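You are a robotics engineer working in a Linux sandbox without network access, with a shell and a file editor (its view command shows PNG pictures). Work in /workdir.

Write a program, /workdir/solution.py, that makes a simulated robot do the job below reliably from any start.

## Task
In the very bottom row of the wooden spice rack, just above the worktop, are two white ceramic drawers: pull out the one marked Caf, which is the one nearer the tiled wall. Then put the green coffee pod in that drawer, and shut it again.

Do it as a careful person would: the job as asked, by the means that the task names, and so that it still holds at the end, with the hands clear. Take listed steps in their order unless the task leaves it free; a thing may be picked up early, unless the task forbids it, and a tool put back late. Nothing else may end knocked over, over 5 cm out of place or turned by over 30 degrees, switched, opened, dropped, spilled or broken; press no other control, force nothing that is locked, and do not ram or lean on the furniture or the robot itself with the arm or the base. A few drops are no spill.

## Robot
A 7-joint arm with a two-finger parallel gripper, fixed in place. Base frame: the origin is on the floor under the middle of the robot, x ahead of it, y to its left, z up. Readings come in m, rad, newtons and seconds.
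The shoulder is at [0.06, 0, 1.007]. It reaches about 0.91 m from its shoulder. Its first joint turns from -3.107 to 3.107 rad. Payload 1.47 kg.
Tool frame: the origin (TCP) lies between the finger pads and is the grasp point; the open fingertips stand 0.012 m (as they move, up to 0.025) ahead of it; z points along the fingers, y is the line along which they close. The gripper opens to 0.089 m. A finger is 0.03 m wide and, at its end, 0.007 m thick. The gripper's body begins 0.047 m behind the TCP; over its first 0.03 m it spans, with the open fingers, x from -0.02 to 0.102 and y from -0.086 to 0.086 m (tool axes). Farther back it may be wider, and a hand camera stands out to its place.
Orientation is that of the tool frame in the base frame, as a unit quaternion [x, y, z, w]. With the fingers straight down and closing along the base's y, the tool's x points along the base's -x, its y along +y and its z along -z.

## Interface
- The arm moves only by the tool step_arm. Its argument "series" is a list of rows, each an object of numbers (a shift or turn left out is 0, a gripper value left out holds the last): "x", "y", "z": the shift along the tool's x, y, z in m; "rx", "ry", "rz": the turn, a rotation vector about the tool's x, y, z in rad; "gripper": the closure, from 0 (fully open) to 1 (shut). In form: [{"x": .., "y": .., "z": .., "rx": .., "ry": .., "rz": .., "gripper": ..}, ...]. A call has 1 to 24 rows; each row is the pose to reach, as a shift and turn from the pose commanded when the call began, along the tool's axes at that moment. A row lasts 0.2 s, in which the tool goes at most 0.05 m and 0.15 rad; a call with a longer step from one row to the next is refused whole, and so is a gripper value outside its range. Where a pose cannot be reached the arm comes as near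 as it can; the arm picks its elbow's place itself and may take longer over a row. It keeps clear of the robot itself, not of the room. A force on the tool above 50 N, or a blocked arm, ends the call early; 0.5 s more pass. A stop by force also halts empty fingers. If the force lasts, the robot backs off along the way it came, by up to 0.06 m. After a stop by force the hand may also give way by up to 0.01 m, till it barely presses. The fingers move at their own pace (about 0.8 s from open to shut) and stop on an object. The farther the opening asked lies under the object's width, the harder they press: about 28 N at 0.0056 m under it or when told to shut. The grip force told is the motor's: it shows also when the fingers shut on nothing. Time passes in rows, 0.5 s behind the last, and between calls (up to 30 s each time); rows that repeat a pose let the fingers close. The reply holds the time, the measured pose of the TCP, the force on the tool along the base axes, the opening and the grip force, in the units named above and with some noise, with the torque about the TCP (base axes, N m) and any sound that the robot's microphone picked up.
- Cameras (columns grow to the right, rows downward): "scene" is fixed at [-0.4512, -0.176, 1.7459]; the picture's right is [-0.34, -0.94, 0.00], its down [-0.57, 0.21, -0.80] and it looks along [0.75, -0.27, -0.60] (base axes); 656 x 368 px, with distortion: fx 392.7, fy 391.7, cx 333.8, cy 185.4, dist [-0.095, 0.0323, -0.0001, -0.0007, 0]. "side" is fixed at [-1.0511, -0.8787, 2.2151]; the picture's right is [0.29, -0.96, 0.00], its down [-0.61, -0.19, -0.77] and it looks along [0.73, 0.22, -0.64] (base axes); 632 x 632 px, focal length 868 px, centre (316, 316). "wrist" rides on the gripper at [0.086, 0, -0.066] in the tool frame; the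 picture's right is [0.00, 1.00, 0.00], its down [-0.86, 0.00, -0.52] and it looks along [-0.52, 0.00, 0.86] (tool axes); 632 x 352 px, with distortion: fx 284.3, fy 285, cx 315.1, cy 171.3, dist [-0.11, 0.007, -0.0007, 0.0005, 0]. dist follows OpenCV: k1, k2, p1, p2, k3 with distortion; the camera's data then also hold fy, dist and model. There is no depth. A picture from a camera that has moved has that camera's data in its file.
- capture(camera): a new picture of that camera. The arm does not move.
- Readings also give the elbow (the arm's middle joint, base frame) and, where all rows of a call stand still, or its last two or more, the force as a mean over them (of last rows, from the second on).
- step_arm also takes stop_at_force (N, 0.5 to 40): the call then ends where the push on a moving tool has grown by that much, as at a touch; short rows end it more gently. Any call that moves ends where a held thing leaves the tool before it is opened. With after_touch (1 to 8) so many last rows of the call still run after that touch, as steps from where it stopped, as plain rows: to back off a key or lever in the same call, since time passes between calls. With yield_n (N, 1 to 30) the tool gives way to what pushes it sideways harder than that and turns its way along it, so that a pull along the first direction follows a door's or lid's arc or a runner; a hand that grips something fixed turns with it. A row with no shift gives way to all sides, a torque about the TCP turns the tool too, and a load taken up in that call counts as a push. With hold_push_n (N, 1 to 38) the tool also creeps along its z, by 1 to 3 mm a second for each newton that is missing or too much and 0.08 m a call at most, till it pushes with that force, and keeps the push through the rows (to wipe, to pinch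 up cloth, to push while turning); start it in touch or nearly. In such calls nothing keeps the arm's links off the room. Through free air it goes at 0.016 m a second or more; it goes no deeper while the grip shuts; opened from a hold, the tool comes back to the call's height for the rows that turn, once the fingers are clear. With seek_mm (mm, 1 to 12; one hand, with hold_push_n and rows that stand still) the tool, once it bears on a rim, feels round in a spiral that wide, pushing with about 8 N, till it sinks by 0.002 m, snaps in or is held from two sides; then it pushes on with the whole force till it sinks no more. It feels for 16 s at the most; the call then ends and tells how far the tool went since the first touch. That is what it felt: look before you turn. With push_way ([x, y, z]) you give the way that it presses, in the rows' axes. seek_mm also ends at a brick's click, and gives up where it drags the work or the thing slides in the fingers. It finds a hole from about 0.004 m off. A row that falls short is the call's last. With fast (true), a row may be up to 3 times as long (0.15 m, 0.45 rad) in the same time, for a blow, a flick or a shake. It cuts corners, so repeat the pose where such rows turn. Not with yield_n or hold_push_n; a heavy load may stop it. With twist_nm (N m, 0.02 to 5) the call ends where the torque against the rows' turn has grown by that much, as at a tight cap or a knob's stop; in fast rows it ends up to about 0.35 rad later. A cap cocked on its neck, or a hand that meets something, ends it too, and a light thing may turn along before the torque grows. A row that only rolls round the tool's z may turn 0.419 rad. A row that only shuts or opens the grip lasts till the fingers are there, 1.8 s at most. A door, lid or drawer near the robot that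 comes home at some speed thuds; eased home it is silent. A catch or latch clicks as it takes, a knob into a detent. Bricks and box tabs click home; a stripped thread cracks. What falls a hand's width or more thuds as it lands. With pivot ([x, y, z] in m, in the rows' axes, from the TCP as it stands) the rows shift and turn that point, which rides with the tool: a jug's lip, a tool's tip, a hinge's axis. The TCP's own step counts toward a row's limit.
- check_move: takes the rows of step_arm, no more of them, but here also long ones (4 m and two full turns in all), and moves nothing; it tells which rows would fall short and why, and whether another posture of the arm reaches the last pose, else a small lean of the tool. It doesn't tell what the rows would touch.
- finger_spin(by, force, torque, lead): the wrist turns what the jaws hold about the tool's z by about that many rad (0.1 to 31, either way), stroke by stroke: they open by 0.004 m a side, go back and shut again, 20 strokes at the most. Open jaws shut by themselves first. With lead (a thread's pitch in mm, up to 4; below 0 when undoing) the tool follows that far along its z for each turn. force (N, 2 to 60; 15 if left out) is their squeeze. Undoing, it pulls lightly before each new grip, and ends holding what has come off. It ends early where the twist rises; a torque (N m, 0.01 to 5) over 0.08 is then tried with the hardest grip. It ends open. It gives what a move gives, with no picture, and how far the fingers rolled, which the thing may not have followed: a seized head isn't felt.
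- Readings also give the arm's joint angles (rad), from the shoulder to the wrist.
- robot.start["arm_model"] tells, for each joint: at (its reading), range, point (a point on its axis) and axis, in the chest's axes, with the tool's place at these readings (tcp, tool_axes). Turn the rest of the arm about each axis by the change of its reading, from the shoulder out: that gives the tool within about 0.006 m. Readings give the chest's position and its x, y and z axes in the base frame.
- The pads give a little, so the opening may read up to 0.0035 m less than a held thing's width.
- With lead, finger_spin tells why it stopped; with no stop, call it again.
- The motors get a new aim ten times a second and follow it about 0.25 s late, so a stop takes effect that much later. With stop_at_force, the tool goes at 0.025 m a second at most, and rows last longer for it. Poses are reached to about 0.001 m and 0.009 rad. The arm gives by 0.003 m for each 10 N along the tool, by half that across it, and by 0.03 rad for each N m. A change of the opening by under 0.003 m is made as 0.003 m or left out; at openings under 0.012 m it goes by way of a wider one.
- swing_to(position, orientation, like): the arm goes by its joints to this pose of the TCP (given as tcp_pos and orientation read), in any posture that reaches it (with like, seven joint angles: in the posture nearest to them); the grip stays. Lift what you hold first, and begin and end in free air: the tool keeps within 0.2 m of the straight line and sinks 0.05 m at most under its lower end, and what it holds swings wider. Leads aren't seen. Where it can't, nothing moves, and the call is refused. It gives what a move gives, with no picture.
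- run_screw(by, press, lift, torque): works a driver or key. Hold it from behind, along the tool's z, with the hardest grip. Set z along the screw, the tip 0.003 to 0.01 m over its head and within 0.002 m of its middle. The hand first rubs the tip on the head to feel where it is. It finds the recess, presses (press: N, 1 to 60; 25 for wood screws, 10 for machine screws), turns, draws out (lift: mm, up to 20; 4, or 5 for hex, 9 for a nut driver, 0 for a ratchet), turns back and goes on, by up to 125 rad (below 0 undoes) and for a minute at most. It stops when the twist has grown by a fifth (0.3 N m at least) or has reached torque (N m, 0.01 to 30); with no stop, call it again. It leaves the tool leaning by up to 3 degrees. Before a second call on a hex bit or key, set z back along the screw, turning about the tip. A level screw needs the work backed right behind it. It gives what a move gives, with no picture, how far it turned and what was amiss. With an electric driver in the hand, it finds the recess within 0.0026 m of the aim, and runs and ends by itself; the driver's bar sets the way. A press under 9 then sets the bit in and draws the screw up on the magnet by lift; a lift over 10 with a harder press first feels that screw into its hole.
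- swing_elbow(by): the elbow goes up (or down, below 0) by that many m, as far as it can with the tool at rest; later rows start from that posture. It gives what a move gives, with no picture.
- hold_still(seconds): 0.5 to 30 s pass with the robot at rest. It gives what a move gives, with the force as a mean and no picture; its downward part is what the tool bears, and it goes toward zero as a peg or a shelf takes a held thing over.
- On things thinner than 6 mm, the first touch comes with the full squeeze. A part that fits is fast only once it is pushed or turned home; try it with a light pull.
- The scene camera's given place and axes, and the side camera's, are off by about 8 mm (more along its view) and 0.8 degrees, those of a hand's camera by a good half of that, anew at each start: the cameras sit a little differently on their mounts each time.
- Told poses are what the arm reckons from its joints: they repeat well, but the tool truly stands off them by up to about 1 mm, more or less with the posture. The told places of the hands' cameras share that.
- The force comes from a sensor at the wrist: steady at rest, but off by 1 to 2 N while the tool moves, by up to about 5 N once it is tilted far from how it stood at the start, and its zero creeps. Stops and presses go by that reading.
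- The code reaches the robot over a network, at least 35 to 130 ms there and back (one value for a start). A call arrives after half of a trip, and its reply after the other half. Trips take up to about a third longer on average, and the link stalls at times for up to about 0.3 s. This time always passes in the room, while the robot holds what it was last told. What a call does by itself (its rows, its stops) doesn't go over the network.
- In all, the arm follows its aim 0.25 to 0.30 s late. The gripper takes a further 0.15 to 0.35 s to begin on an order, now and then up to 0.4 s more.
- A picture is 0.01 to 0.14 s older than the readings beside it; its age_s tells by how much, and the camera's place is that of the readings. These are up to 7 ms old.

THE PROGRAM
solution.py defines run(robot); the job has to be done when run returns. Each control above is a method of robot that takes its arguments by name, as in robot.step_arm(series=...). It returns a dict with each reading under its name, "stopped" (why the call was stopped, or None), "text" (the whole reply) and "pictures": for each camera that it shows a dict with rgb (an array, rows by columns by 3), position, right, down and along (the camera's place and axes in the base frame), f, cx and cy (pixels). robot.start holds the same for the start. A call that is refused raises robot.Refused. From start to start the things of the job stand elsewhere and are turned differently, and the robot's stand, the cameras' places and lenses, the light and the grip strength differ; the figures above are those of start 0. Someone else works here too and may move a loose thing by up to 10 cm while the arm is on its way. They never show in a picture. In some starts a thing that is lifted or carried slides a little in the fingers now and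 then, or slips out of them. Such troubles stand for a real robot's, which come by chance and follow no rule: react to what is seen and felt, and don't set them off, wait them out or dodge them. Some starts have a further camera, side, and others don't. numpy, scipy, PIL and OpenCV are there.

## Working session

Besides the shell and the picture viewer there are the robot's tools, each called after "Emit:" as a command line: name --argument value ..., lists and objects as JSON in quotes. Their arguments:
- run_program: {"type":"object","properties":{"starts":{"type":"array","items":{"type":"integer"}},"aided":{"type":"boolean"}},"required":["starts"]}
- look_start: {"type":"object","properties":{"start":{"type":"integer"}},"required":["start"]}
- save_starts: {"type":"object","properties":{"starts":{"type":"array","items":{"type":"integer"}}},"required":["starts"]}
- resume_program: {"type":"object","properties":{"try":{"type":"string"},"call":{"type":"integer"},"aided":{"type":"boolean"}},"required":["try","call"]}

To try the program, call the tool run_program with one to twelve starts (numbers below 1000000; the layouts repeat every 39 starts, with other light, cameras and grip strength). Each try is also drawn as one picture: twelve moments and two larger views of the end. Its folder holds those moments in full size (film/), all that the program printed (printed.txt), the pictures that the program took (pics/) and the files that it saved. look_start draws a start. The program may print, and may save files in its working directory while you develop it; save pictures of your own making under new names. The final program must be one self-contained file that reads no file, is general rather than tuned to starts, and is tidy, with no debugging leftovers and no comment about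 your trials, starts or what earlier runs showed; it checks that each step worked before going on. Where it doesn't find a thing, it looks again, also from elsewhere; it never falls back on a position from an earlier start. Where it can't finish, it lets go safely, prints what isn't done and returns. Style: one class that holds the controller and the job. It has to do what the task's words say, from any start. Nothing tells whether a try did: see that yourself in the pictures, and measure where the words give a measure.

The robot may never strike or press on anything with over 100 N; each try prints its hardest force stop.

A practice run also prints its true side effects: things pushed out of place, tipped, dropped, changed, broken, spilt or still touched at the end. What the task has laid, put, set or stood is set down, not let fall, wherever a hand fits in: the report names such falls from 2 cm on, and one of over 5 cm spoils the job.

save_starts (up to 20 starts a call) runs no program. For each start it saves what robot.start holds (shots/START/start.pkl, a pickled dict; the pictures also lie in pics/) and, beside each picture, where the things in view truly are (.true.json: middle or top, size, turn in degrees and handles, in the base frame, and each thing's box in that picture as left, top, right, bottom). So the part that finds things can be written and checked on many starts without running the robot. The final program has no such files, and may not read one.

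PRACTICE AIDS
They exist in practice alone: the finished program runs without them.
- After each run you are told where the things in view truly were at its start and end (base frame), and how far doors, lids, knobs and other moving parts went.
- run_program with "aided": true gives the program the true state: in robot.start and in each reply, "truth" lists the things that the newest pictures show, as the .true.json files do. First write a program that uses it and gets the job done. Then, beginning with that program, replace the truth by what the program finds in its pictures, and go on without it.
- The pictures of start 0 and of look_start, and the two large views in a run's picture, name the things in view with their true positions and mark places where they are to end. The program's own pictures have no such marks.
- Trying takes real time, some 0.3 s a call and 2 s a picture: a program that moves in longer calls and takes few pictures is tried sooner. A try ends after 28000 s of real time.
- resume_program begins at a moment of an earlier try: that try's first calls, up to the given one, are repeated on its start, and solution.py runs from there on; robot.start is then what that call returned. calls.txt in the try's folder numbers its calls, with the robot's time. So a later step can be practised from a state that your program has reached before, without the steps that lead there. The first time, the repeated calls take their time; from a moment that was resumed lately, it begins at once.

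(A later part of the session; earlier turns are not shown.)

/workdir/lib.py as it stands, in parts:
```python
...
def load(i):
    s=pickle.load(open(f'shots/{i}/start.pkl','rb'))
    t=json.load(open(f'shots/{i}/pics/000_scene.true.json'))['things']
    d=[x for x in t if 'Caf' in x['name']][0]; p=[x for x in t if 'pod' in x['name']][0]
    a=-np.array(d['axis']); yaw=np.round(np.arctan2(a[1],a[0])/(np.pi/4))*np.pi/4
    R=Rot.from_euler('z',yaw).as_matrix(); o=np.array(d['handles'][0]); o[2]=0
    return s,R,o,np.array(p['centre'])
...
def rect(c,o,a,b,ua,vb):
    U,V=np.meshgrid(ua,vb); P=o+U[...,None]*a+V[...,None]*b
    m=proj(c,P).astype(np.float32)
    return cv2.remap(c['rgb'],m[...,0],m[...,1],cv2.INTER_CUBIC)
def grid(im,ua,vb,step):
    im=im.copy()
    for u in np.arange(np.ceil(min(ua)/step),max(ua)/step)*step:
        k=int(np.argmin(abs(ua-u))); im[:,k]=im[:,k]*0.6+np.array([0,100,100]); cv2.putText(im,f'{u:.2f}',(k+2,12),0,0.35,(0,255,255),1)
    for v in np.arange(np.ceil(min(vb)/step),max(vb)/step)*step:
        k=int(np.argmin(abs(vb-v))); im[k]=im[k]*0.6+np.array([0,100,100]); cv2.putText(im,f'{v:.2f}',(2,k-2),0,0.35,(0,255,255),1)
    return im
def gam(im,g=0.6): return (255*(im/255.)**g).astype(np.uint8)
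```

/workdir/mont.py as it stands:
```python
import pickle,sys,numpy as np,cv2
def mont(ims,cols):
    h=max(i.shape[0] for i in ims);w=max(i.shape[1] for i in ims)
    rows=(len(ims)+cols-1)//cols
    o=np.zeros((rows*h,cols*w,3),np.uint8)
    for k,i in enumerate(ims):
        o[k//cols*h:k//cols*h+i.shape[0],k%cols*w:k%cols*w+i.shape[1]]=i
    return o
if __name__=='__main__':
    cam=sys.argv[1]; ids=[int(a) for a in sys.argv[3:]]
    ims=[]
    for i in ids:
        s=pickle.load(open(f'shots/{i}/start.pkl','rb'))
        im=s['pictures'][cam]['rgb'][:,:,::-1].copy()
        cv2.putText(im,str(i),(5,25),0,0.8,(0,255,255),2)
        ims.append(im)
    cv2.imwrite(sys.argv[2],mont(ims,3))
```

View /workdir/viz/map.png

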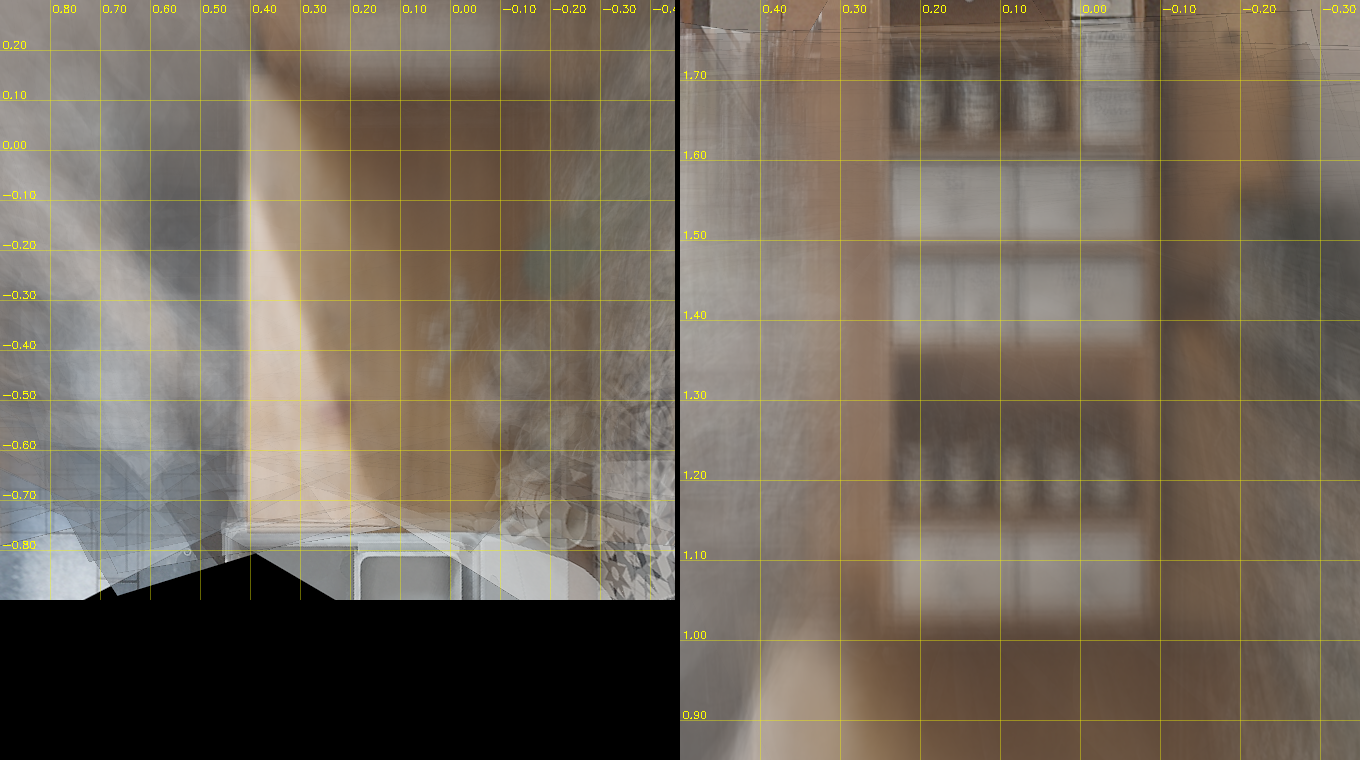

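```bash
cd /workdir; cat > base.py <<'E'
import numpy as np, cv2
from scipy.spatial.transform import Rotation as Rot
np.set_printoptions(precision=4,suppress=True,linewidth=200)
def unit(v): v=np.asarray(v,float); return v/np.linalg.norm(v)
def frame(z,x):
    z=unit(z); x=np.asarray(x,float); x=unit(x-z*(x@z)); return np.column_stack([x,np.cross(z,x),z])
def side(az,pitch=0):
    a=np.radians(az); p=np.radians(pitch)
    return frame([np.cos(a)*np.cos(p),np.sin(a)*np.cos(p),-np.sin(p)],[np.sin(a),-np.cos(a),0])
def dip(al,be):
    return frame([np.tan(np.radians(be)),-np.tan(np.radians(al)),-1],[-1,0,0])
class B:
    def __init__(s,robot,R=None,o=None,start=None):
        s.robot=robot; s.last=st=start or robot.start
        m=st['arm_model']; C=np.array(st['chest axes']).T; c=np.array(st['chest position'])
        s.at=np.array(m['at']); s.rng=np.array(m['range']); s.pt=np.array(m['point'])@C.T+c; s.ax=np.array(m['axis'])@C.T
        s.ax/=np.linalg.norm(s.ax,axis=1,keepdims=True)
        s.t0=C@m['tcp']+c; s.R0=Rot.from_matrix(C@np.array(m['tool_axes']).T).as_matrix()
        if R is None:
            d=[x for x in s.things(st) if 'Caf' in x['name']][0]
            a=-np.array(d['axis']); yaw=np.round(np.arctan2(a[1],a[0])/(np.pi/4))*np.pi/4
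            R=Rot.from_euler('z',yaw).as_matrix(); o=np.array(d['handles'][0]); o[2]=0
        s.R=R; s.o=o; s.cmd=s.pose()
    def things(s,r):
        t=r['truth']; return t['things'] if isinstance(t,dict) else t
    def pose(s):
        return s.R.T@(np.array(s.last['tcp_pos'])-s.o), s.R.T@Rot.from_quat(s.last['orientation']).as_matrix()
    def fk(s,q):
        R=np.eye(3); t=np.zeros(3); P=[];A=[]
        for i in range(7):
            P.append(R@s.pt[i]+t); A.append(R@s.ax[i])
            Q=cv2.Rodrigues(s.ax[i]*(q[i]-s.at[i]))[0]
            t=t+R@(s.pt[i]-Q@s.pt[i]); R=R@Q
        return s.R.T@(R@s.t0+t-s.o), s.R.T@R@s.R0, (np.array(P)-s.o)@s.R, np.array(A)@s.R
    def ik(s,p,R,q=None):
        if q is None:
            d=s.R@p+s.o-s.pt[1]; q=np.array([np.arctan2(d[1],d[0]),0.2,0,1.5,0,0.8,1.5])
        q=np.array(q,float)
        for k in range(150):
            t,Q,P,A=s.fk(q)
            e=np.r_[p-t,0.3*Rot.from_matrix(R@Q.T).as_rotvec()]
            J=np.vstack([np.cross(A,t-P).T,0.3*A.T])
            Ji=J.T@np.linalg.inv(J@J.T+1e-4*np.eye(6))
            n=np.zeros(7); n[2]=-0.2*q[2]; n[4]=-0.05*q[4]
            dq=Ji@e+((np.eye(7)-Ji@J)@n if k<60 else 0)
            q=np.clip(q+dq/max(1,abs(dq).max()/0.3),s.rng[:,0]+0.03,s.rng[:,1]-0.03)
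            if k>=60 and np.linalg.norm(e)<1e-4: break
        return q,np.linalg.norm(e)
    def rep(s,tag):
        p,R=s.pose(); r=s.last
        print(tag,'t',r['clock'],'p',p,'z',R[:,2].round(2),'F',(s.R.T@r['contact_force']).round(1),'gap',r['finger_gap'],r['finger_force'],'q',np.round(r['joint angles'],2),'stop',r['stopped'])
    def swing(s,p,R):
        p=np.array(p,float); q,e=s.ik(p,R); print('ik',q,e)
        s.last=s.robot.swing_to(position=list(s.R@p+s.o),orientation=list(Rot.from_matrix(s.R@R).as_quat()),like=list(q)); s.cmd=(p,R); s.rep('swing')
    def move(s,p,R=None,grip=None,step=0.03,**kw):
        p0,R0=s.cmd; p=np.array(p,float); R=R0 if R is None else R
        n=int(max(1,np.ceil(np.linalg.norm(p-p0)/step),np.ceil(Rot.from_matrix(R0.T@R).magnitude()/0.12)))
        while n>0:
            p0,R0=s.cmd; k=min(n,24); d=R0.T@(p-p0)/n; w=Rot.from_matrix(R0.T@R).as_rotvec()/n
            rows=[dict(zip(['x','y','z','rx','ry','rz'],map(float,np.r_[d,w]*(i+1)))) for i in range(k)]
            if grip is not None:
                for r in rows: r['gripper']=grip
            s.last=s.robot.step_arm(series=rows,**kw); n-=k
            s.cmd=(p0+R0@d*k,R0@Rot.from_rotvec(w*k).as_matrix())
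            if s.last['stopped'] or np.linalg.norm(s.pose()[0]-s.cmd[0])>0.004: s.cmd=s.pose(); print(s.last['text']); break
        s.rep('move')
    def grip(s,g):
        s.last=s.robot.step_arm(series=[{'gripper':g}]); s.rep('grip')
    def cap(s,c='wrist'):
        return s.robot.capture(camera=c)
E
cat > ex.py <<'E'
def run(robot):
    b=B(robot)
    print(robot.start['truth'])
    b.swing([-0.28,0.25,1.15],side(-40))
    print(b.last['text'],list(b.last['pictures']))
    r=b.cap(); print(r['text'], r.keys())
    b.move([-0.2,0.15,1.1]); print(b.last['text'],list(b.last['pictures'])); b.cap(); b.cap('scene'); b.cap('side')
    b.move([-0.12,0.08,1.065]); b.cap()
    b.move([-0.06,0.04,1.065]); b.cap(); b.cap('side')
    b.move([-0.06,0.04,1.13]); b.cap()
    b.move([-0.06,0.12,1.065],side(-55)); b.cap()
    b.move([-0.10,0.0,1.2],dip(35,25)); b.cap()
    b.move([-0.2,0.15,1.2],dip(20,0)); b.cap(); b.cap('side')
    b.move([-0.3,0.05,1.1],dip(20,0)); b.cap()
    b.move([-0.22,0.1,1.02],dip(10,0)); b.cap()
    b.move([-0.21,0.045,0.98],dip(0,0)); b.cap(); b.cap('side')
    b.move([-0.21,0.1,1.1],dip(10,0))
E
cat base.py ex.py > solution.py
cat > t2.py <<'E'
from lib import *
from base import *
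for i in [0,1,12,17,24,25,5]:
    s,R,o,p=load(i); b=B(None,R,o,s); print(i,b.fk(s['joint angles'])[2][1])
    for az in [-20,-30,-40,-50]:
        print('  knob',az,[ (b.ik(np.array([x,0,1.065]),side(az))[0].round(2),round(b.ik(np.array([x,0,1.065]),side(az))[1],3)) for x in (0,-0.1)])
    for al in [10,20,25,30,35]:
        q,e=b.ik(np.array([-0.02,-0.03,1.07]),dip(al,10)); q2,e2=b.ik(np.array([-0.02,0.0,1.18]),dip(al,10))
        print('  dip',al,q.round(2),round(e,3),q2.round(2),round(e2,3))
E
python3 t2.py
```

```text
0 [-0.2121  0.7501  1.007 ]
  knob -20 [(array([-1.7 ,  0.87,  0.26,  1.12,  1.55,  1.14, -0.43]), np.float64(0.0)), (array([-1.86,  0.9 ,  0.26,  1.07,  1.47,  1.29, -0.39]), np.float64(0.0))]
  knob -30 [(array([-1.66,  0.73,  0.22,  1.33,  1.75,  0.98, -0.57]), np.float64(0.0)), (array([-1.83,  0.74,  0.22,  1.32,  1.65,  1.12, -0.52]), np.float64(0.0))]
  knob -40 [(array([-1.59,  0.63,  0.18,  1.45,  1.99,  0.83, -0.72]), np.float64(0.0)), (array([-1.77,  0.62,  0.18,  1.49,  1.85,  0.97, -0.65]), np.float64(0.0))]
  knob -50 [(array([-2.03,  1.11,  0.89,  1.38, -1.15, -0.5 ,  1.79]), np.float64(0.0)), (array([-1.68,  0.54,  0.14,  1.59,  2.09,  0.83, -0.79]), np.float64(0.0))]
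  dip 10 [-1.39  1.05  0.15  0.3  -0.02  1.54  1.81] 0.08 [-1.39  0.9   0.18  0.3  -0.05  1.67  1.85] 0.102
  dip 20 [-1.37  1.06  0.1   0.3  -0.01  1.38  1.78] 0.043 [-1.36  0.9   0.11  0.3  -0.03  1.53  1.81] 0.064
  dip 25 [-1.36  1.07  0.07  0.3  -0.01  1.3   1.77] 0.025 [-1.35  0.91  0.08  0.3  -0.02  1.45  1.79] 0.045
  dip 30 [-1.34  1.08  0.04  0.29 -0.    1.22  1.77] 0.006 [-1.33  0.91  0.04  0.3  -0.01  1.37  1.78] 0.027
  dip 35 [-1.33  0.83  0.    0.8   0.    0.89  1.76] 0.0 [-1.32  0.93 -0.    0.29 -0.    1.29  1.78] 0.008
1 [-0.362   0.6001  1.007 ]
  knob -20 [(array([-1.35,  0.41,  0.11,  1.79,  1.98,  1.02, -0.76]), np.float64(0.0)), (array([-1.54,  0.34,  0.09,  1.89,  1.85,  1.19, -0.72]), np.float64(0.0))]
  knob -30 [(array([-1.25,  0.34,  0.07,  1.87,  2.21,  0.88, -0.89]), np.float64(0.0)), (array([-1.45,  0.25,  0.06,  2.  ,  2.05,  1.04, -0.82]), np.float64(0.0))]
  knob -40 [(array([-1.15,  0.3 ,  0.03,  1.91,  2.48,  0.74, -1.06]), np.float64(0.0)), (array([-1.35,  0.19,  0.03,  2.07,  2.29,  0.89, -0.95]), np.float64(0.0))]
  knob -50 [(array([-1.15,  0.57,  0.01,  1.96, -0.32, -0.98,  1.75]), np.float64(0.0)), (array([-1.26,  0.15,  0.01,  2.1 ,  2.57,  0.76, -1.14]), np.float64(0.0))]
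  dip 10 [-1.12  0.94  0.08  0.4   0.    1.56  2.05] 0.002 [-1.1   0.82  0.13  0.32 -0.04  1.74  2.09] 0.034
  dip 20 [-1.07  0.59 -0.    1.07 -0.02  1.1   2.05] 0.0 [-1.04  0.69 -0.    0.57 -0.03  1.5   2.07] 0.0
  dip 25 [-1.05  0.51 -0.01  1.22 -0.08  0.95  2.08] 0.0 [-1.02  0.5  -0.01  0.91 -0.08  1.27  2.08] 0.0
  dip 30 [-1.03  0.45 -0.02  1.35 -0.15  0.81  2.13] 0.0 [-1.    0.41 -0.02  1.1  -0.14  1.11  2.12] 0.0
  dip 35 [-1.01  0.41 -0.04  1.46 -0.24  0.69  2.2 ] 0.0 [-0.98  0.33 -0.02  1.25 -0.22  0.97  2.16] 0.0
12 [-0.3219  0.69    1.0069]
  knob -20 [(array([ 0.06,  0.67,  0.2 ,  1.42,  1.77,  1.02, -0.6 ]), np.float64(0.0)), (array([-0.11,  0.62,  0.18,  1.49,  1.69,  1.18, -0.58]), np.float64(0.0))]
  knob -30 [(array([ 0.14,  0.57,  0.16,  1.54,  2.  ,  0.87, -0.73]), np.float64(0.0)), (array([-0.04,  0.51,  0.15,  1.64,  1.89,  1.03, -0.69]), np.float64(0.0))]
  knob -40 [(array([ 0.24,  0.51,  0.1 ,  1.61,  2.26,  0.73, -0.9 ]), np.float64(0.0)), (array([ 0.05,  0.43,  0.1 ,  1.74,  2.11,  0.89, -0.82]), np.float64(0.0))]
  knob -50 [(array([ 0.26,  0.77,  0.01,  1.59, -0.58, -0.87,  1.97]), np.float64(0.0)), (array([ 0.15,  0.38,  0.06,  1.8 ,  2.38,  0.75, -0.98]), np.float64(0.0))]
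  dip 10 [ 0.35  1.04  0.11  0.3  -0.01  1.55  1.96] 0.058 [ 0.36  0.88  0.13  0.3  -0.03  1.68  1.99] 0.082
  dip 20 [0.39 1.05 0.02 0.3  0.   1.4  1.94] 0.023 [0.4  0.88 0.02 0.3  0.   1.55 1.96] 0.046
  dip 25 [ 0.41  0.97 -0.02  0.45  0.    1.25  1.93] 0.003 [ 0.43  0.89 -0.04  0.3   0.01  1.47  1.94] 0.029
  dip 30 [ 0.42  0.78 -0.01  0.83 -0.06  0.99  1.96] 0.0 [ 0.45  0.9  -0.1   0.3   0.03  1.4   1.94] 0.012
  dip 35 [ 0.43  0.68 -0.03  1.04 -0.12  0.81  2.  ] 0.0 [ 0.45  0.68 -0.02  0.73 -0.11  1.13  1.98] 0.0
17 [-0.2799  0.7074  1.0069]
  knob -20 [(array([-0.8 ,  0.71,  0.21,  1.37,  1.7 ,  1.07, -0.56]), np.float64(0.0)), (array([-0.97,  0.69,  0.2 ,  1.4 ,  1.62,  1.23, -0.53]), np.float64(0.0))]
  knob -30 [(array([-0.73,  0.6 ,  0.17,  1.51,  1.92,  0.92, -0.69]), np.float64(0.0)), (array([-0.92,  0.57,  0.17,  1.57,  1.81,  1.08, -0.64]), np.float64(0.0))]
  knob -40 [(array([-0.64,  0.53,  0.12,  1.6 ,  2.17,  0.78, -0.84]), np.float64(0.0)), (array([-0.83,  0.47,  0.12,  1.69,  2.02,  0.93, -0.76]), np.float64(0.0))]
  knob -50 [(array([-0.62,  0.8 ,  0.01,  1.53, -0.71, -0.88,  2.06]), np.float64(0.0)), (array([-0.73,  0.41,  0.08,  1.76,  2.27,  0.79, -0.91]), np.float64(0.0))]
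  dip 10 [-0.5   1.04  0.13  0.3  -0.02  1.55  1.9 ] 0.06 [-0.49  0.89  0.16  0.3  -0.04  1.69  1.94] 0.083
  dip 20 [-0.47  1.05  0.06  0.3  -0.01  1.4   1.88] 0.024 [-0.46  0.89  0.06  0.3  -0.02  1.55  1.9 ] 0.047
  dip 25 [-0.45  0.96  0.02  0.48 -0.    1.23  1.87] 0.004 [-0.44  0.89  0.01  0.3  -0.    1.47  1.89] 0.029
  dip 30 [-0.44  0.79 -0.01  0.82 -0.03  0.99  1.88] 0.0 [-0.42  0.9  -0.04  0.3   0.01  1.4   1.88] 0.012
  dip 35 [-0.42  0.69 -0.02  1.04 -0.07  0.8   1.91] 0.0 [-0.41  0.67 -0.01  0.74 -0.07  1.11  1.91] 0.0
24 [-0.4644  0.6568  1.0068]
  knob -20 [(array([ 1.1 ,  0.73,  0.22,  1.3 ,  1.91,  0.78, -0.66]), np.float64(0.0)), (array([ 0.95,  0.59,  0.17,  1.53,  1.88,  0.97, -0.67]), np.float64(0.0))]
  knob -30 [(array([ 0.57,  1.39,  1.36,  1.43, -0.72, -0.22,  0.94]), np.float64(0.0)), (array([ 1.04,  0.51,  0.13,  1.63,  2.11,  0.83, -0.81]), np.float64(0.0))]
  knob -40 [(array([ 1.23,  0.91, -0.  ,  1.31, -0.64, -0.76,  2.07]), np.float64(0.0)), (array([ 1.03,  0.79,  0.05,  1.53, -0.79, -0.9 ,  2.09]), np.float64(0.0))]
  knob -50 [(array([ 1.34,  0.85,  0.01,  1.46, -0.21, -0.74,  1.72]), np.float64(0.0)), (array([ 1.15,  0.71,  0.01,  1.7 , -0.42, -0.88,  1.84]), np.float64(0.0))]
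  dip 10 [ 1.34  1.06  0.06  0.3  -0.01  1.49  2.13] 0.085 [ 1.36  0.91  0.06  0.3  -0.02  1.63  2.16] 0.108
  dip 20 [ 1.38  1.07 -0.05  0.3   0.    1.36  2.12] 0.054 [ 1.41  0.92 -0.07  0.3   0.02  1.5   2.13] 0.077
  dip 25 [ 1.41  1.06 -0.12  0.35  0.01  1.27  2.12] 0.039 [ 1.44  0.92 -0.14  0.3   0.03  1.44  2.12] 0.062
  dip 30 [ 1.41  1.17 -0.18  0.16  0.01  1.28  2.13] 0.022 [ 1.46  0.93 -0.22  0.32  0.04  1.36  2.12] 0.047
  dip 35 [ 1.48  1.   -0.26  0.51  0.    1.06  2.15] 0.011 [ 1.5   0.92 -0.28  0.36  0.03  1.27  2.13] 0.032
25 [-0.3296  0.6577  1.0069]
  knob -20 [(array([-0.68,  0.56,  0.16,  1.58,  1.85,  1.04, -0.66]), np.float64(0.0)), (array([-0.86,  0.51,  0.15,  1.65,  1.75,  1.2 , -0.64]), np.float64(0.0))]
  knob -30 [(array([-0.6 ,  0.48,  0.12,  1.68,  2.07,  0.89, -0.79]), np.float64(0.0)), (array([-0.79,  0.41,  0.11,  1.79,  1.94,  1.05, -0.74]), np.float64(0.0))]
  knob -40 [(array([-0.49,  0.42,  0.07,  1.74,  2.33,  0.75, -0.95]), np.float64(0.0)), (array([-0.69,  0.34,  0.07,  1.88,  2.17,  0.91, -0.86]), np.float64(0.0))]
  knob -50 [(array([-0.49,  0.68,  0.01,  1.75, -0.5 , -0.92,  1.88]), np.float64(0.0)), (array([-0.59,  0.29,  0.03,  1.92,  2.43,  0.77, -1.03]), np.float64(0.0))]
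  dip 10 [-0.41  1.02  0.11  0.3  -0.01  1.57  1.98] 0.036 [-0.4   0.86  0.13  0.3  -0.03  1.71  2.02] 0.062
  dip 20 [-0.37  0.9   0.    0.54  0.01  1.32  1.96] 0.0 [-0.35  0.86  0.    0.3   0.    1.58  1.98] 0.027
  dip 25 [-0.35  0.71 -0.01  0.91 -0.03  1.06  1.98] 0.0 [-0.32  0.88 -0.06  0.28  0.01  1.52  1.97] 0.009
  dip 30 [-0.33  0.62 -0.02  1.1  -0.08  0.89  2.01] 0.0 [-0.31  0.62 -0.01  0.78 -0.08  1.21  2.  ] 0.0
  dip 35 [-0.32  0.56 -0.03  1.24 -0.15  0.74  2.06] 0.0 [-0.29  0.5  -0.02  1.01 -0.14  1.02  2.04] 0.0
5 [-0.2721  0.64    1.0069]
  knob -20 [(array([ 0.02,  0.47,  0.13,  1.72,  1.82,  1.15, -0.68]), np.float64(0.0)), (array([-0.18,  0.46,  0.13,  1.74,  1.69,  1.31, -0.64]), np.float64(0.0))]
  knob -30 [(array([ 0.1 ,  0.38,  0.09,  1.83,  2.02,  1.  , -0.79]), np.float64(0.0)), (array([-0.11,  0.35,  0.09,  1.88,  1.87,  1.16, -0.73]), np.float64(0.0))]
  knob -40 [(array([ 0.2 ,  0.31,  0.06,  1.9 ,  2.26,  0.86, -0.92]), np.float64(0.0)), (array([-0.02,  0.26,  0.06,  1.99,  2.08,  1.01, -0.83]), np.float64(0.0))]
  knob -50 [(array([ 0.3 ,  0.27,  0.02,  1.93,  2.55,  0.73, -1.11]), np.float64(0.0)), (array([ 0.08,  0.2 ,  0.03,  2.05,  2.33,  0.86, -0.97]), np.float64(0.0))]
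  dip 10 [0.29 0.9  0.12 0.48 0.01 1.54 1.91] 0.004 [ 0.3   0.82  0.17  0.33 -0.04  1.75  1.96] 0.035
  dip 20 [0.34 0.58 0.01 1.07 0.04 1.1  1.88] 0.0 [0.36 0.65 0.01 0.63 0.03 1.48 1.91] 0.0
  dip 25 [0.36 0.5  0.   1.24 0.   0.94 1.89] 0.0 [ 0.38  0.48 -0.    0.96 -0.01  1.25  1.91] 0.0
  dip 30 [ 0.37  0.44 -0.01  1.37 -0.05  0.79  1.92] 0.0 [ 0.39  0.38 -0.01  1.15 -0.05  1.07  1.93] 0.0
  dip 35 [ 0.39  0.39 -0.02  1.49 -0.11  0.64  1.97] 0.0 [ 0.41  0.3  -0.01  1.3  -0.11  0.92  1.96] 0.0
```

Emit:
run_program --starts '[1]' --aided true

```text
start 1: the program crashed; ended at 0 s after 1 calls; force stops 0; side effects: none; picture: runs/003_start1/film.png
truly, at the start (base frame, m): ceramic drawer marked Caf middle [0.499, -0.6, 1.069], slid to 0.0 (shut 0.0, open 0.085); coffee pod middle [0.201, -0.558, 0.932], turned 33.0 degrees
truly, at the end (base frame, m): ceramic drawer marked Caf middle [0.499, -0.6, 1.069], slid to 0.0 (shut 0.0, open 0.085); coffee pod middle [0.201, -0.558, 0.932], turned 33.0 degrees
truly, parts that move: ceramic drawer marked Caf slides from 0 (shut) to 85 (open) mm: 0 at the start, 0 to 0 on the way, 0 at the end
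[{'name': 'ceramic drawer marked Caf', 'centre': [0.499, -0.6, 1.069], 'handles': [[0.422, -0.6, 1.065]], 'moves': 'slides', 'axis': [-1.0, 0.0, 0.0], 'now': 0.0, 'shut_open': [0.0, 0.085]}, {'name': 'coffee pod', 'centre': [0.201, -0.558, 0.932], 'size': [0.04, 0.04, 0.024], 'yaw': 33.0, 'tilt': 0, 'foot_top_z': [0.92, 0.944]}]
ik [-0.7638 -1.3929 -0.73    2.9159  0.8921  0.216  -0.0383] 8.32596130032082e-05
Traceback (most recent call last):
  File "solution.py", line 74, in run
    b.swing([-0.28,0.25,1.15],side(-40))
    ~~~~~~~^^^^^^^^^^^^^^^^^^^^^^^^^^^^^
  File "solution.py", line 54, in swing
    s.last=s.robot.swing_to(position=list(s.R@p+s.o),orientation=list(Rot.from_matrix(s.R@R).as_quat()),like=list(q)); s.cmd=(p,R); s.rep('swing')
           ~~~~~~~~~~~~~~~~^^^^^^^^^^^^^^^^^^^^^^^^^^^^^^^^^^^^^^^^^^^^^^^^^^^^^^^^^^^^^^^^^^^^^^^^^^^^^^^^^^^^^^^^^^
Refused: it found no way there; nothing moved
```

```bash
cd /workdir; cat > ex.py <<'E'
def run(robot):
    b=B(robot)
    b.swing([-0.22,0.2,1.2],dip(20,0))
    print(b.last['text'],list(b.last['pictures']))
    r=b.cap(); print(r['text'], r.keys())
    b.move([-0.15,0.08,1.12],side(-30,20)); print(b.last['text'],list(b.last['pictures'])); b.cap(); b.cap('scene'); b.cap('side')
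    b.move([-0.12,0.05,1.065],side(-30)); b.cap()
    b.move([-0.05,0.03,1.065]); b.cap(); b.cap('side')
    b.move([-0.06,0.04,1.13]); b.cap()
    b.move([-0.06,0.10,1.065],side(-40)); b.cap()
    b.move([-0.10,0.0,1.2],dip(35,25)); b.cap()
    b.move([-0.2,0.15,1.2],dip(20,0)); b.cap(); b.cap('side')
    b.move([-0.3,0.05,1.1],dip(20,0)); b.cap()
    b.move([-0.22,0.1,1.02],dip(10,0)); b.cap()
    b.move([-0.221,0.042,0.98],dip(0,0)); b.cap(); b.cap('side')
    b.move([-0.21,0.1,1.1],dip(10,0))
E
cat base.py ex.py > solution.py
```

```text
(no output)
```

Emit:
run_program --starts '[1]' --aided true

```text
start 1: the program ran to its end; ended at 24 s after 28 calls; force stops 0; side effects: none; picture: runs/004_start1/film.png
truly, at the start (base frame, m): ceramic drawer marked Caf middle [0.499, -0.6, 1.069], slid to 0.0 (shut 0.0, open 0.085); coffee pod middle [0.201, -0.558, 0.932], turned 33.0 degrees
truly, at the end (base frame, m): ceramic drawer marked Caf middle [0.499, -0.6, 1.069], slid to 0.0 (shut 0.0, open 0.085); coffee pod middle [0.201, -0.558, 0.932], turned 33.0 degrees; ceramic drawer marked Caf top [0.5, -0.6, 1.035], turned -90.0 degrees; dishwasher tablet middle [0.126, -0.61, 0.928], turned 172.0 degrees; dishwasher tablet middle [0.081, -0.63, 0.928], turned -169.0 degrees; dishwasher tablet middle [0.036, -0.61, 0.928], turned 173.0 degrees; spice jar middle [0.474, -0.521, 1.182], turned -95.0 degrees; spice jar middle [0.478, -0.456, 1.182], turned -95.0 degrees; spice jar middle [0.474, -0.585, 1.182], turned -103.0 degrees; spice jar middle [0.475, -0.395, 1.182], turned -94.0 degrees; ceramic drawer marked Th middle [0.499, -0.441, 1.069], slid to 0.0 (shut 0.0, open 0.085); green bottle middle [0.18, -0.8, 1.095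], turned -172.0 degrees; spice jar middle [0.479, -0.644, 1.182], turned -103.0 degrees; spice jar middle [0.528, -0.521, 1.182], turned -98.0 degrees; spice jar middle [0.527, -0.46, 1.182], turned -77.0 degrees; spice jar middle [0.53, -0.582, 1.182], turned -93.0 degrees
truly, parts that move: ceramic drawer marked Caf slides from 0 (shut) to 85 (open) mm: 0 at the start, 0 to 0 on the way, 0 at the end; ceramic drawer marked Th slides from 0 (shut) to 85 (open) mm: 0 at the start, 0 to 0 on the way, 0 at the end; ceramic drawer marked Cumin slides from 0 (shut) to 85 (open) mm: 0 at the start, 0 to 0 on the way, 0 at the end; ceramic drawer marked Sauge slides from 0 (shut) to 85 (open) mm: 0 at the start, 0 to 0 on the way, 0 at the end; ceramic drawer marked Tilleul slides from 0 (shut) to 85 (open) mm: 0 at the start, 0 to 0 on the way, 0 at the end
's z of: [4.538, -4.887]
the forearm leant on something, up to 22 N
chest position: [0.0, 0.0001, 1.007]
chest axes: [[1.0, 0.0, 0.0], [0.0, 1.0, 0.0], [0.0, 0.0, 1.0]]
stops so far: 1
stopped in row 3: the arm was blocked; the commanded pose is now the measured one
move t 8.8 p [-0.0647  0.0347  1.0783] z [ 0.87 -0.5  -0.  ] F [ 0.3 -0.2  0. ] gap 0.0889 0.1 q [ 0.68 -1.43 -1.38  2.19  0.48 -0.29 -0.26] stop stopped in row 3: the arm was blocked; the commanded pose is now the measured one
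move t 10.0 p [-0.0597  0.0402  1.1299] z [ 0.86 -0.5  -0.01] F [ 0.2 -0.1 -0.1] gap 0.0889 0.1 q [ 0.68 -1.29 -1.32  2.16  0.55 -0.27 -0.18] stop None
clock: 11.4
tcp_pos: [0.3614, -0.5172, 1.0841]
orientation: [-0.322, 0.635, -0.63, 0.309]
contact_force: [0.4, -0.3, -0.3]
ft_torque: [-0.04, -0.02, 0.0]
finger_gap: 0.0889
finger_force: 0.0
joint angles: [0.709, -1.482, -1.312, 2.389, 0.421, -0.639, -0.215]
elbow: [-0.1281, -0.2282, 1.0471]
joints allow a turn about the tool's z of: [4.014, -4.887]
the forearm leant on something, up to 42 N
chest position: [0.0, 0.0002, 1.007]
chest axes: [[1.0, 0.0, 0.0], [0.0, 1.0, -0.0001], [0.0, 0.0001, 1.0]]
hardest press of base, trunk or arm so far: 40 N
stops so far: 2
stopped in row 3: the arm was blocked (forearm on something outside); the commanded pose is now the measured one
move t 11.4 p [-0.0606  0.0828  1.0841] z [ 0.8  -0.6  -0.01] F [ 0.4 -0.3 -0.3] gap 0.0889 0.0 q [ 0.71 -1.48 -1.31  2.39  0.42 -0.64 -0.22] stop stopped in row 3: the arm was blocked (forearm on something outside); the commanded pose is now the measured one
move t 14.7 p [-0.1004  0.0006  1.1996] z [ 0.36 -0.54 -0.76] F [-0.8 -0.7 -0.4] gap 0.0889 0.0 q [-0.32  0.23 -1.01  1.5   0.49  0.87  1.58] stop None
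move t 16.9 p [-0.2002  0.1501  1.1998] z [ 0.   -0.34 -0.94] F [-0.8  0.1 -0.1] gap 0.0889 0.1 q [-0.17 -0.32 -0.78  1.69 -0.43  1.39  2.2 ] stop None
move t 19.1 p [-0.3005  0.0501  1.0993] z [ 0.   -0.34 -0.94] F [-0.3 -0.1  0.2] gap 0.0889 0.0 q [-0.09 -0.08 -1.31  1.8  -0.15  1.02  1.78] stop None
move t 20.9 p [-0.2201  0.1     1.0193] z [-0.01 -0.18 -0.98] F [-0.6 -0.1  0.1] gap 0.0889 0.0 q [-0.06  0.03 -1.23  1.92 -0.03  1.04  1.87] stop None
move t 22.3 p [-0.2209  0.0417  0.9796] z [ 0.01 -0.   -1.  ] F [ 0.1  0.  -0.5] gap 0.0889 0.0 q [-0.56  0.56 -1.02  1.53  0.49  1.33  1.52] stop None
move t 24.3 p [-0.2111  0.0999  1.0998] z [ 0.   -0.18 -0.98] F [-0.6 -0.5 -0.2] gap 0.0889 0.2 q [ 0.02  0.04 -1.3   1.7  -0.01  1.26  1.87] stop None
```

```bash
cd /workdir; ls runs/004_start1 runs/004_start1/pics | tr '\n' ' '; head -c 5000 runs/004_start1/printed.txt; cat runs/004_start1/calls.txt | cut -c1-200 | head -8
```

```text
runs/004_start1: calls.txt film film.png pics printed.txt solution.py  runs/004_start1/pics: 000_scene.json 000_scene.png 000_side.json 000_side.png 000_wrist.json 000_wrist.png 002_wrist.json 002_wrist.png 004_wrist.json 004_wrist.png 006_scene.json 006_scene.png 007_side.json 007_side.png 009_wrist.json 009_wrist.png 011_wrist.json 011_wrist.png 012_side.json 012_side.png 014_wrist.json 014_wrist.png 017_wrist.json 017_wrist.png 019_wrist.json 019_wrist.png 022_wrist.json 022_wrist.png 023_side.json 023_side.png 025_wrist.json 025_wrist.png 027_wrist.json 027_wrist.png 030_wrist.json 030_wrist.png 031_side.json 031_side.png ik [-1.1775 -0.3795  0.0166  1.8555 -0.1339  1.3455  1.9892] 2.822091243171334e-06
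swing t 1.8 p [-0.2203  0.1996  1.1998] z [ 0.   -0.34 -0.94] F [-0.6 -0.3  0.1] gap 0.0889 0.1 q [-1.17 -0.38  0.01  1.85 -0.14  1.35  1.99] stop None
clock: 1.8
tcp_pos: [0.2017, -0.4004, 1.1998]
orientation: [-0.001, 0.985, -0.173, 0.0]
contact_force: [-0.6, -0.3, 0.1]
ft_torque: [0.04, -0.08, 0.03]
finger_gap: 0.0889
finger_force: 0.1
joint angles: [-1.166, -0.377, 0.007, 1.852, -0.138, 1.349, 1.99]
elbow: [0.037, 0.0538, 1.2991]
chest position: [0.0, 0.0001, 1.007]
chest axes: [[1.0, 0.0001, 0.0], [-0.0001, 1.0, 0.0], [0.0, 0.0, 1.0]] []
taken dict_keys(['stopped', 'text', 'taken', 'truth', 'pictures'])
move t 4.9 p [-0.1499  0.0795  1.1199] z [ 0.82 -0.47 -0.34] F [-0.4  0.2 -0.2] gap 0.0889 0.0 q [ 0.1  -0.72 -1.21  2.27  0.62  0.22  0.17] stop None
clock: 4.9
tcp_pos: [0.2721, -0.5205, 1.1199]
orientation: [-0.411, 0.709, -0.496, 0.288]
contact_force: [-0.4, 0.2, -0.2]
ft_torque: [-0.03, -0.04, 0.01]
finger_gap: 0.0889
finger_force: 0.0
joint angles: [0.103, -0.724, -1.206, 2.269, 0.625, 0.22, 0.168]
elbow: [-0.1139, -0.067, 1.2389]
joints allow a turn about the tool's z of: [3.316, -4.538]
chest position: [0.0, 0.0001, 1.007]
chest axes: [[1.0, 0.0, 0.0], [0.0, 1.0, 0.0], [0.0, 0.0, 1.0]] []
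move t 6.5 p [-0.1194  0.0502  1.0652] z [ 0.87 -0.5  -0.  ] F [ 1.1 -0.3 -0.4] gap 0.0889 0.1 q [ 0.48 -1.45 -1.39  2.31  0.49 -0.2  -0.28] stop None
clock: 8.8
tcp_pos: [0.3573, -0.5653, 1.0783]
orientation: [-0.355, 0.613, -0.612, 0.352]
contact_force: [0.3, -0.2, 0.0]
ft_torque: [-0.02, 0.01, 0.01]
finger_gap: 0.0889
finger_force: 0.1
joint angles: [0.682, -1.429, -1.382, 2.192, 0.475, -0.288, -0.264]
elbow: [-0.132, -0.2218, 1.0579]
joints allow a turn about the tool's z of: [4.538, -4.887]
the forearm leant on something, up to 22 N
chest position: [0.0, 0.0001, 1.007]
chest axes: [[1.0, 0.0, 0.0], [0.0, 1.0, 0.0], [0.0, 0.0, 1.0]]
stops so far: 1
stopped in row 3: the arm was blocked; the commanded pose is now the measured one
move t 8.8 p [-0.0647  0.0347  1.0783] z [ 0.87 -0.5  -0.  ] F [ 0.3 -0.2  0. ] gap 0.0889 0.1 q [ 0.68 -1.43 -1.38  2.19  0.48 -0.29 -0.26] stop stopped in row 3: the arm was blocked; the commanded pose is now the measured one
move t 10.0 p [-0.0597  0.0402  1.1299] z [ 0.86 -0.5  -0.01] F [ 0.2 -0.1 -0.1] gap 0.0889 0.1 q [ 0.68 -1.29 -1.32  2.16  0.55 -0.27 -0.18] stop None
clock: 11.4
tcp_pos: [0.3614, -0.5172, 1.0841]
orientation: [-0.322, 0.635, -0.63, 0.309]
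contact_force: [0.4, -0.3, -0.3]
ft_torque: [-0.04, -0.02, 0.0]
finger_gap: 0.0889
finger_force: 0.0
joint angles: [0.709, -1.482, -1.312, 2.389, 0.421, -0.639, -0.215]
elbow: [-0.1281, -0.2282, 1.0471]
joints allow a turn about the tool's z of: [4.014, -4.887]
the forearm leant on something, up to 42 N
chest position: [0.0, 0.0002, 1.007]
chest axes: [[1.0, 0.0, 0.0], [0.0, 1.0, -0.0001], [0.0, 0.0001, 1.0]]
hardest press of base, trunk or arm so far: 40 N
stops so far: 2
stopped in row 3: the arm was blocked (forearm on something outside); the commanded pose is now the measured one
move t 11.4 p [-0.0606  0.0828  1.0841] z [ 0.8  -0.6  -0.01] F [ 0.4 -0.3 -0.3] gap 0.0889 0.0 q [ 0.71 -1.48 -1.31  2.39  0.42 -0.64 -0.22] stop stopped in row 3: the arm was blocked (forearm on something outside); the commanded pose is now the measured one
move t 14.7 p [-0.1004  0.0006  1.1996] z [ 0.36 -0.54 -0.76] F [-0.8 -0.7 -0.4] gap 0.0889 0.0 q [-0.32  0.23 -1.01  1.5   0.49  0.87  1.58] stop None
move t 16.9 p [-0.2002  0.1501  1.1998] z [ 0.   -0.34 -0.94] F [-0.8  0.1 -0.1] gap 0.0889 0.1 q [-0.17 -0.32 -0.78  1.69 -0.43  1.39  2.2 ] stop None
move t 19.1 p [-0.3005  0.0501  1.0993] z [ 0.   -0.34 -0.94] F [-0.3 -0.1  0.2] gap 0.0889 0.0 q [-0.09 -0.08 -1.31  1.8  -0.15  1.02  1.78] stop None
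move t 20.9 p [-0.2201  0.1     1.0193] z [-0.01 -0.18 -0.98] F [-0.6 -0.1  0.1] gap 0.0889 0.0 q [-0.06  0.03 -1.23  1.92 -0.03  1.04  1.87] stop None
move t 22.3 p [-0.2209  0.0417  0.9796] z [ 0.01 -0.   -1.  ] F [ 0.1  0.  -0.5] gap 0.0889 0.0 q [-0.56  0.56 -1.02  1.53  0.49  1.33  1.52] stop None
move t 24.3 p [-0.2111  0.0999  1.0998] z [ 0.   -0.18 -0.98] F [-0.6 -0.5 -0.2] gap 0.0889 0.2 q [ 0.02  0.04 -1.3   1.7  -0.01  1.26  1.87] stop None
1 1.8 s swing_to
2 1.9 s capture
3 4.9 s step_arm
4 5.0 s capture
5 5.1 s capture
6 5.2 s capture
7 6.5 s step_arm
8 6.6 s capture
```

View /workdir/runs/004_start1/film.png

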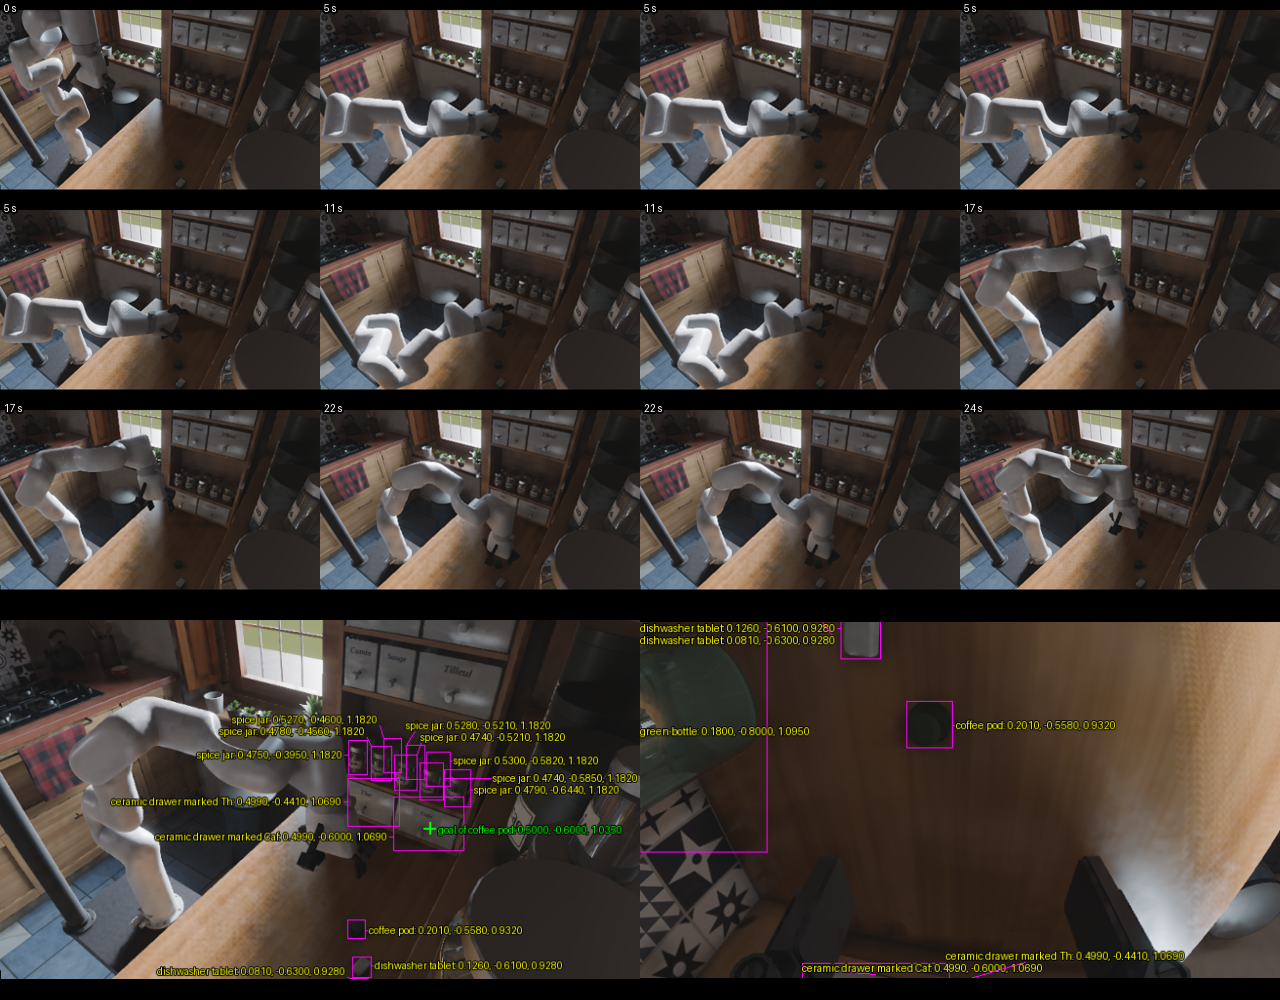

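```bash
cd /workdir; cat > mp.py <<'E'
import sys,cv2,glob,numpy as np
from mont import mont
d=sys.argv[1]; cols=int(sys.argv[2]); ims=[]
for n in sys.argv[3:]:
    f=glob.glob(f'{d}/pics/{int(n):03d}_*.png')[-1]
    im=cv2.imread(f); im=(255*(im/255.)**0.7).astype(np.uint8); cv2.putText(im,n,(5,25),0,0.8,(0,255,255),2); ims.append(im)
cv2.imwrite('viz/m.png',mont(ims,cols))
E
python3 mp.py runs/004_start1 2 2 4 11 14 17 19 27 30
```

```text
(no output)
```

View /workdir/viz/m.png

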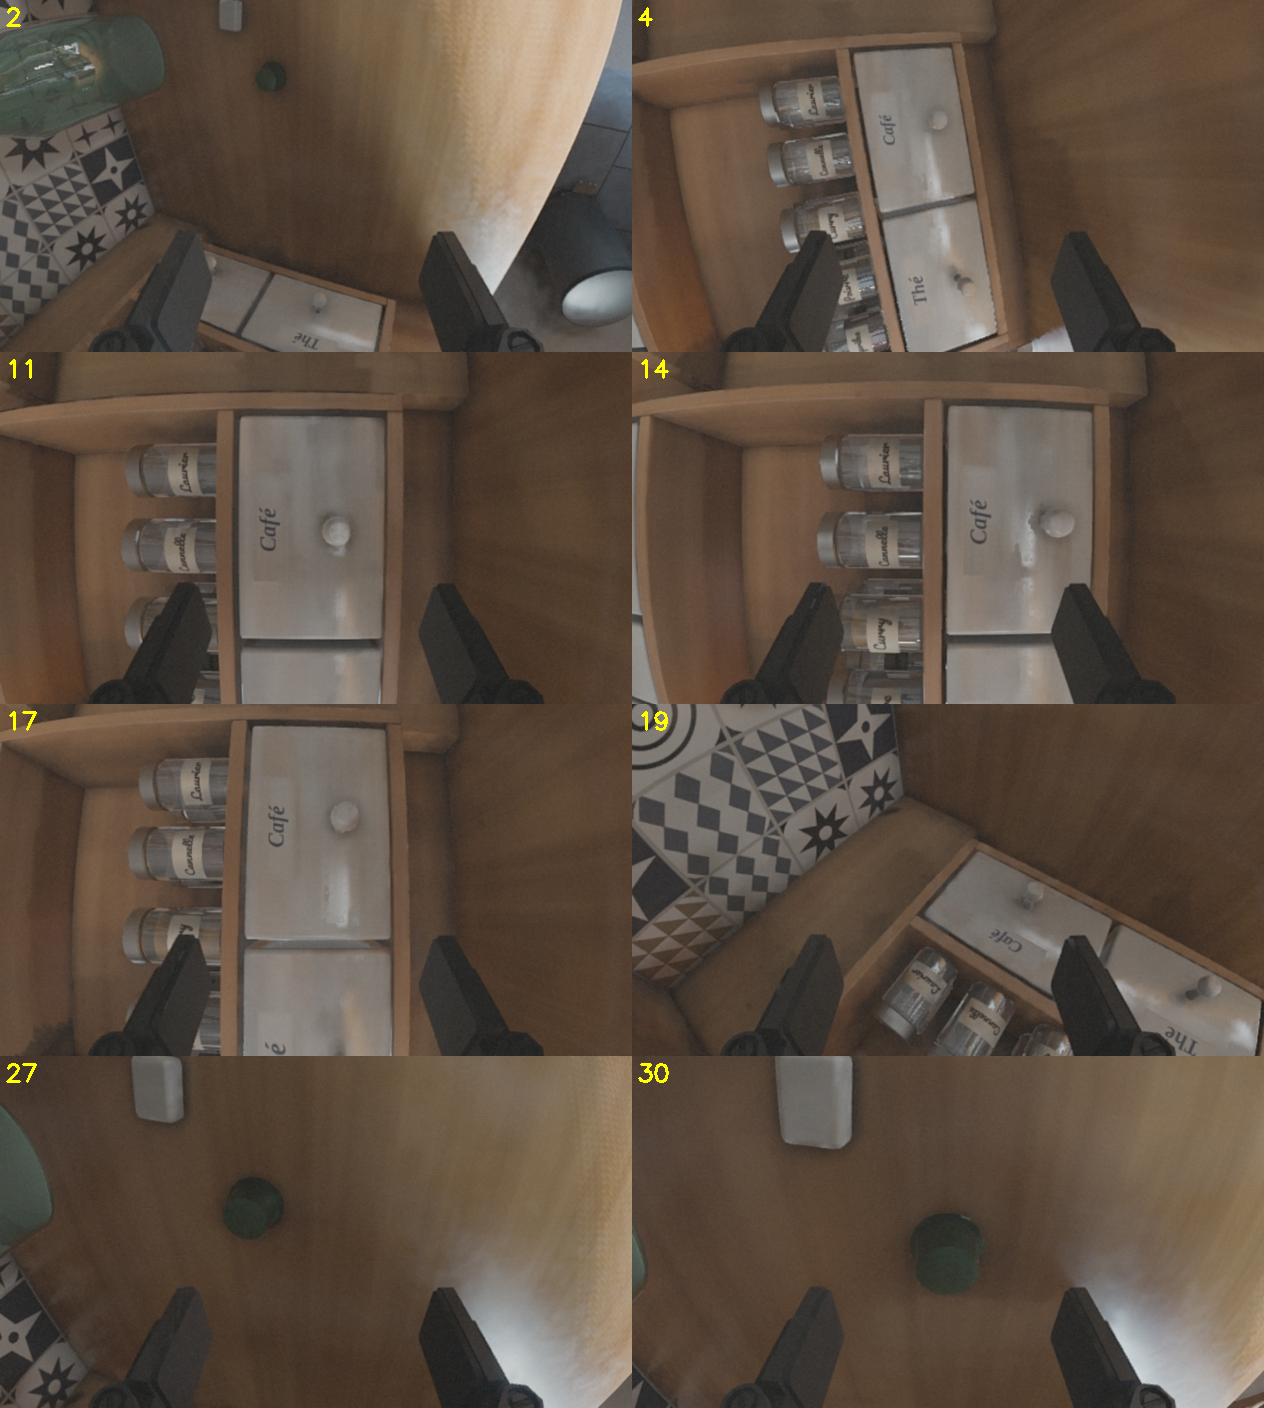

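```bash
cd /workdir; cat >> lib.py <<'E'
def pic(d,n,cam='wrist'):
    c=json.load(open(f'{d}/pics/{int(n):03d}_{cam}.json')); c['rgb']=cv2.imread(f'{d}/pics/{int(n):03d}_{cam}.png')[...,::-1].copy(); return c
E
cat > t3.py <<'E'
from lib import *
from mont import mont
s,R,o,p=load(1); d='runs/004_start1'
uf=np.arange(0.27,-0.11,-0.0005); vf=np.arange(1.17,1.0,-0.0005)
ims=[]
for n in [4,11,14,17,19,9]:
    c=pic(d,n); print(n,R.T@(c['position']-o))
    ims.append(grid(gam(rect(c,o+0.024*R[:,0],R[:,1],np.array([0,0,1.]),uf,vf))[...,::-1],uf,vf,0.02))
cv2.imwrite('viz/m.png',mont(ims,2))
E
python3 t3.py
```

```text
4 [-0.2466  0.0362  1.1421]
11 [-0.1648 -0.0066  1.0791]
14 [-0.1598 -0.0009  1.1307]
17 [-0.1648  0.0544  1.0864]
19 [-0.204   0.019   1.2253]
9 [-0.2193  0.0089  1.065 ]
```

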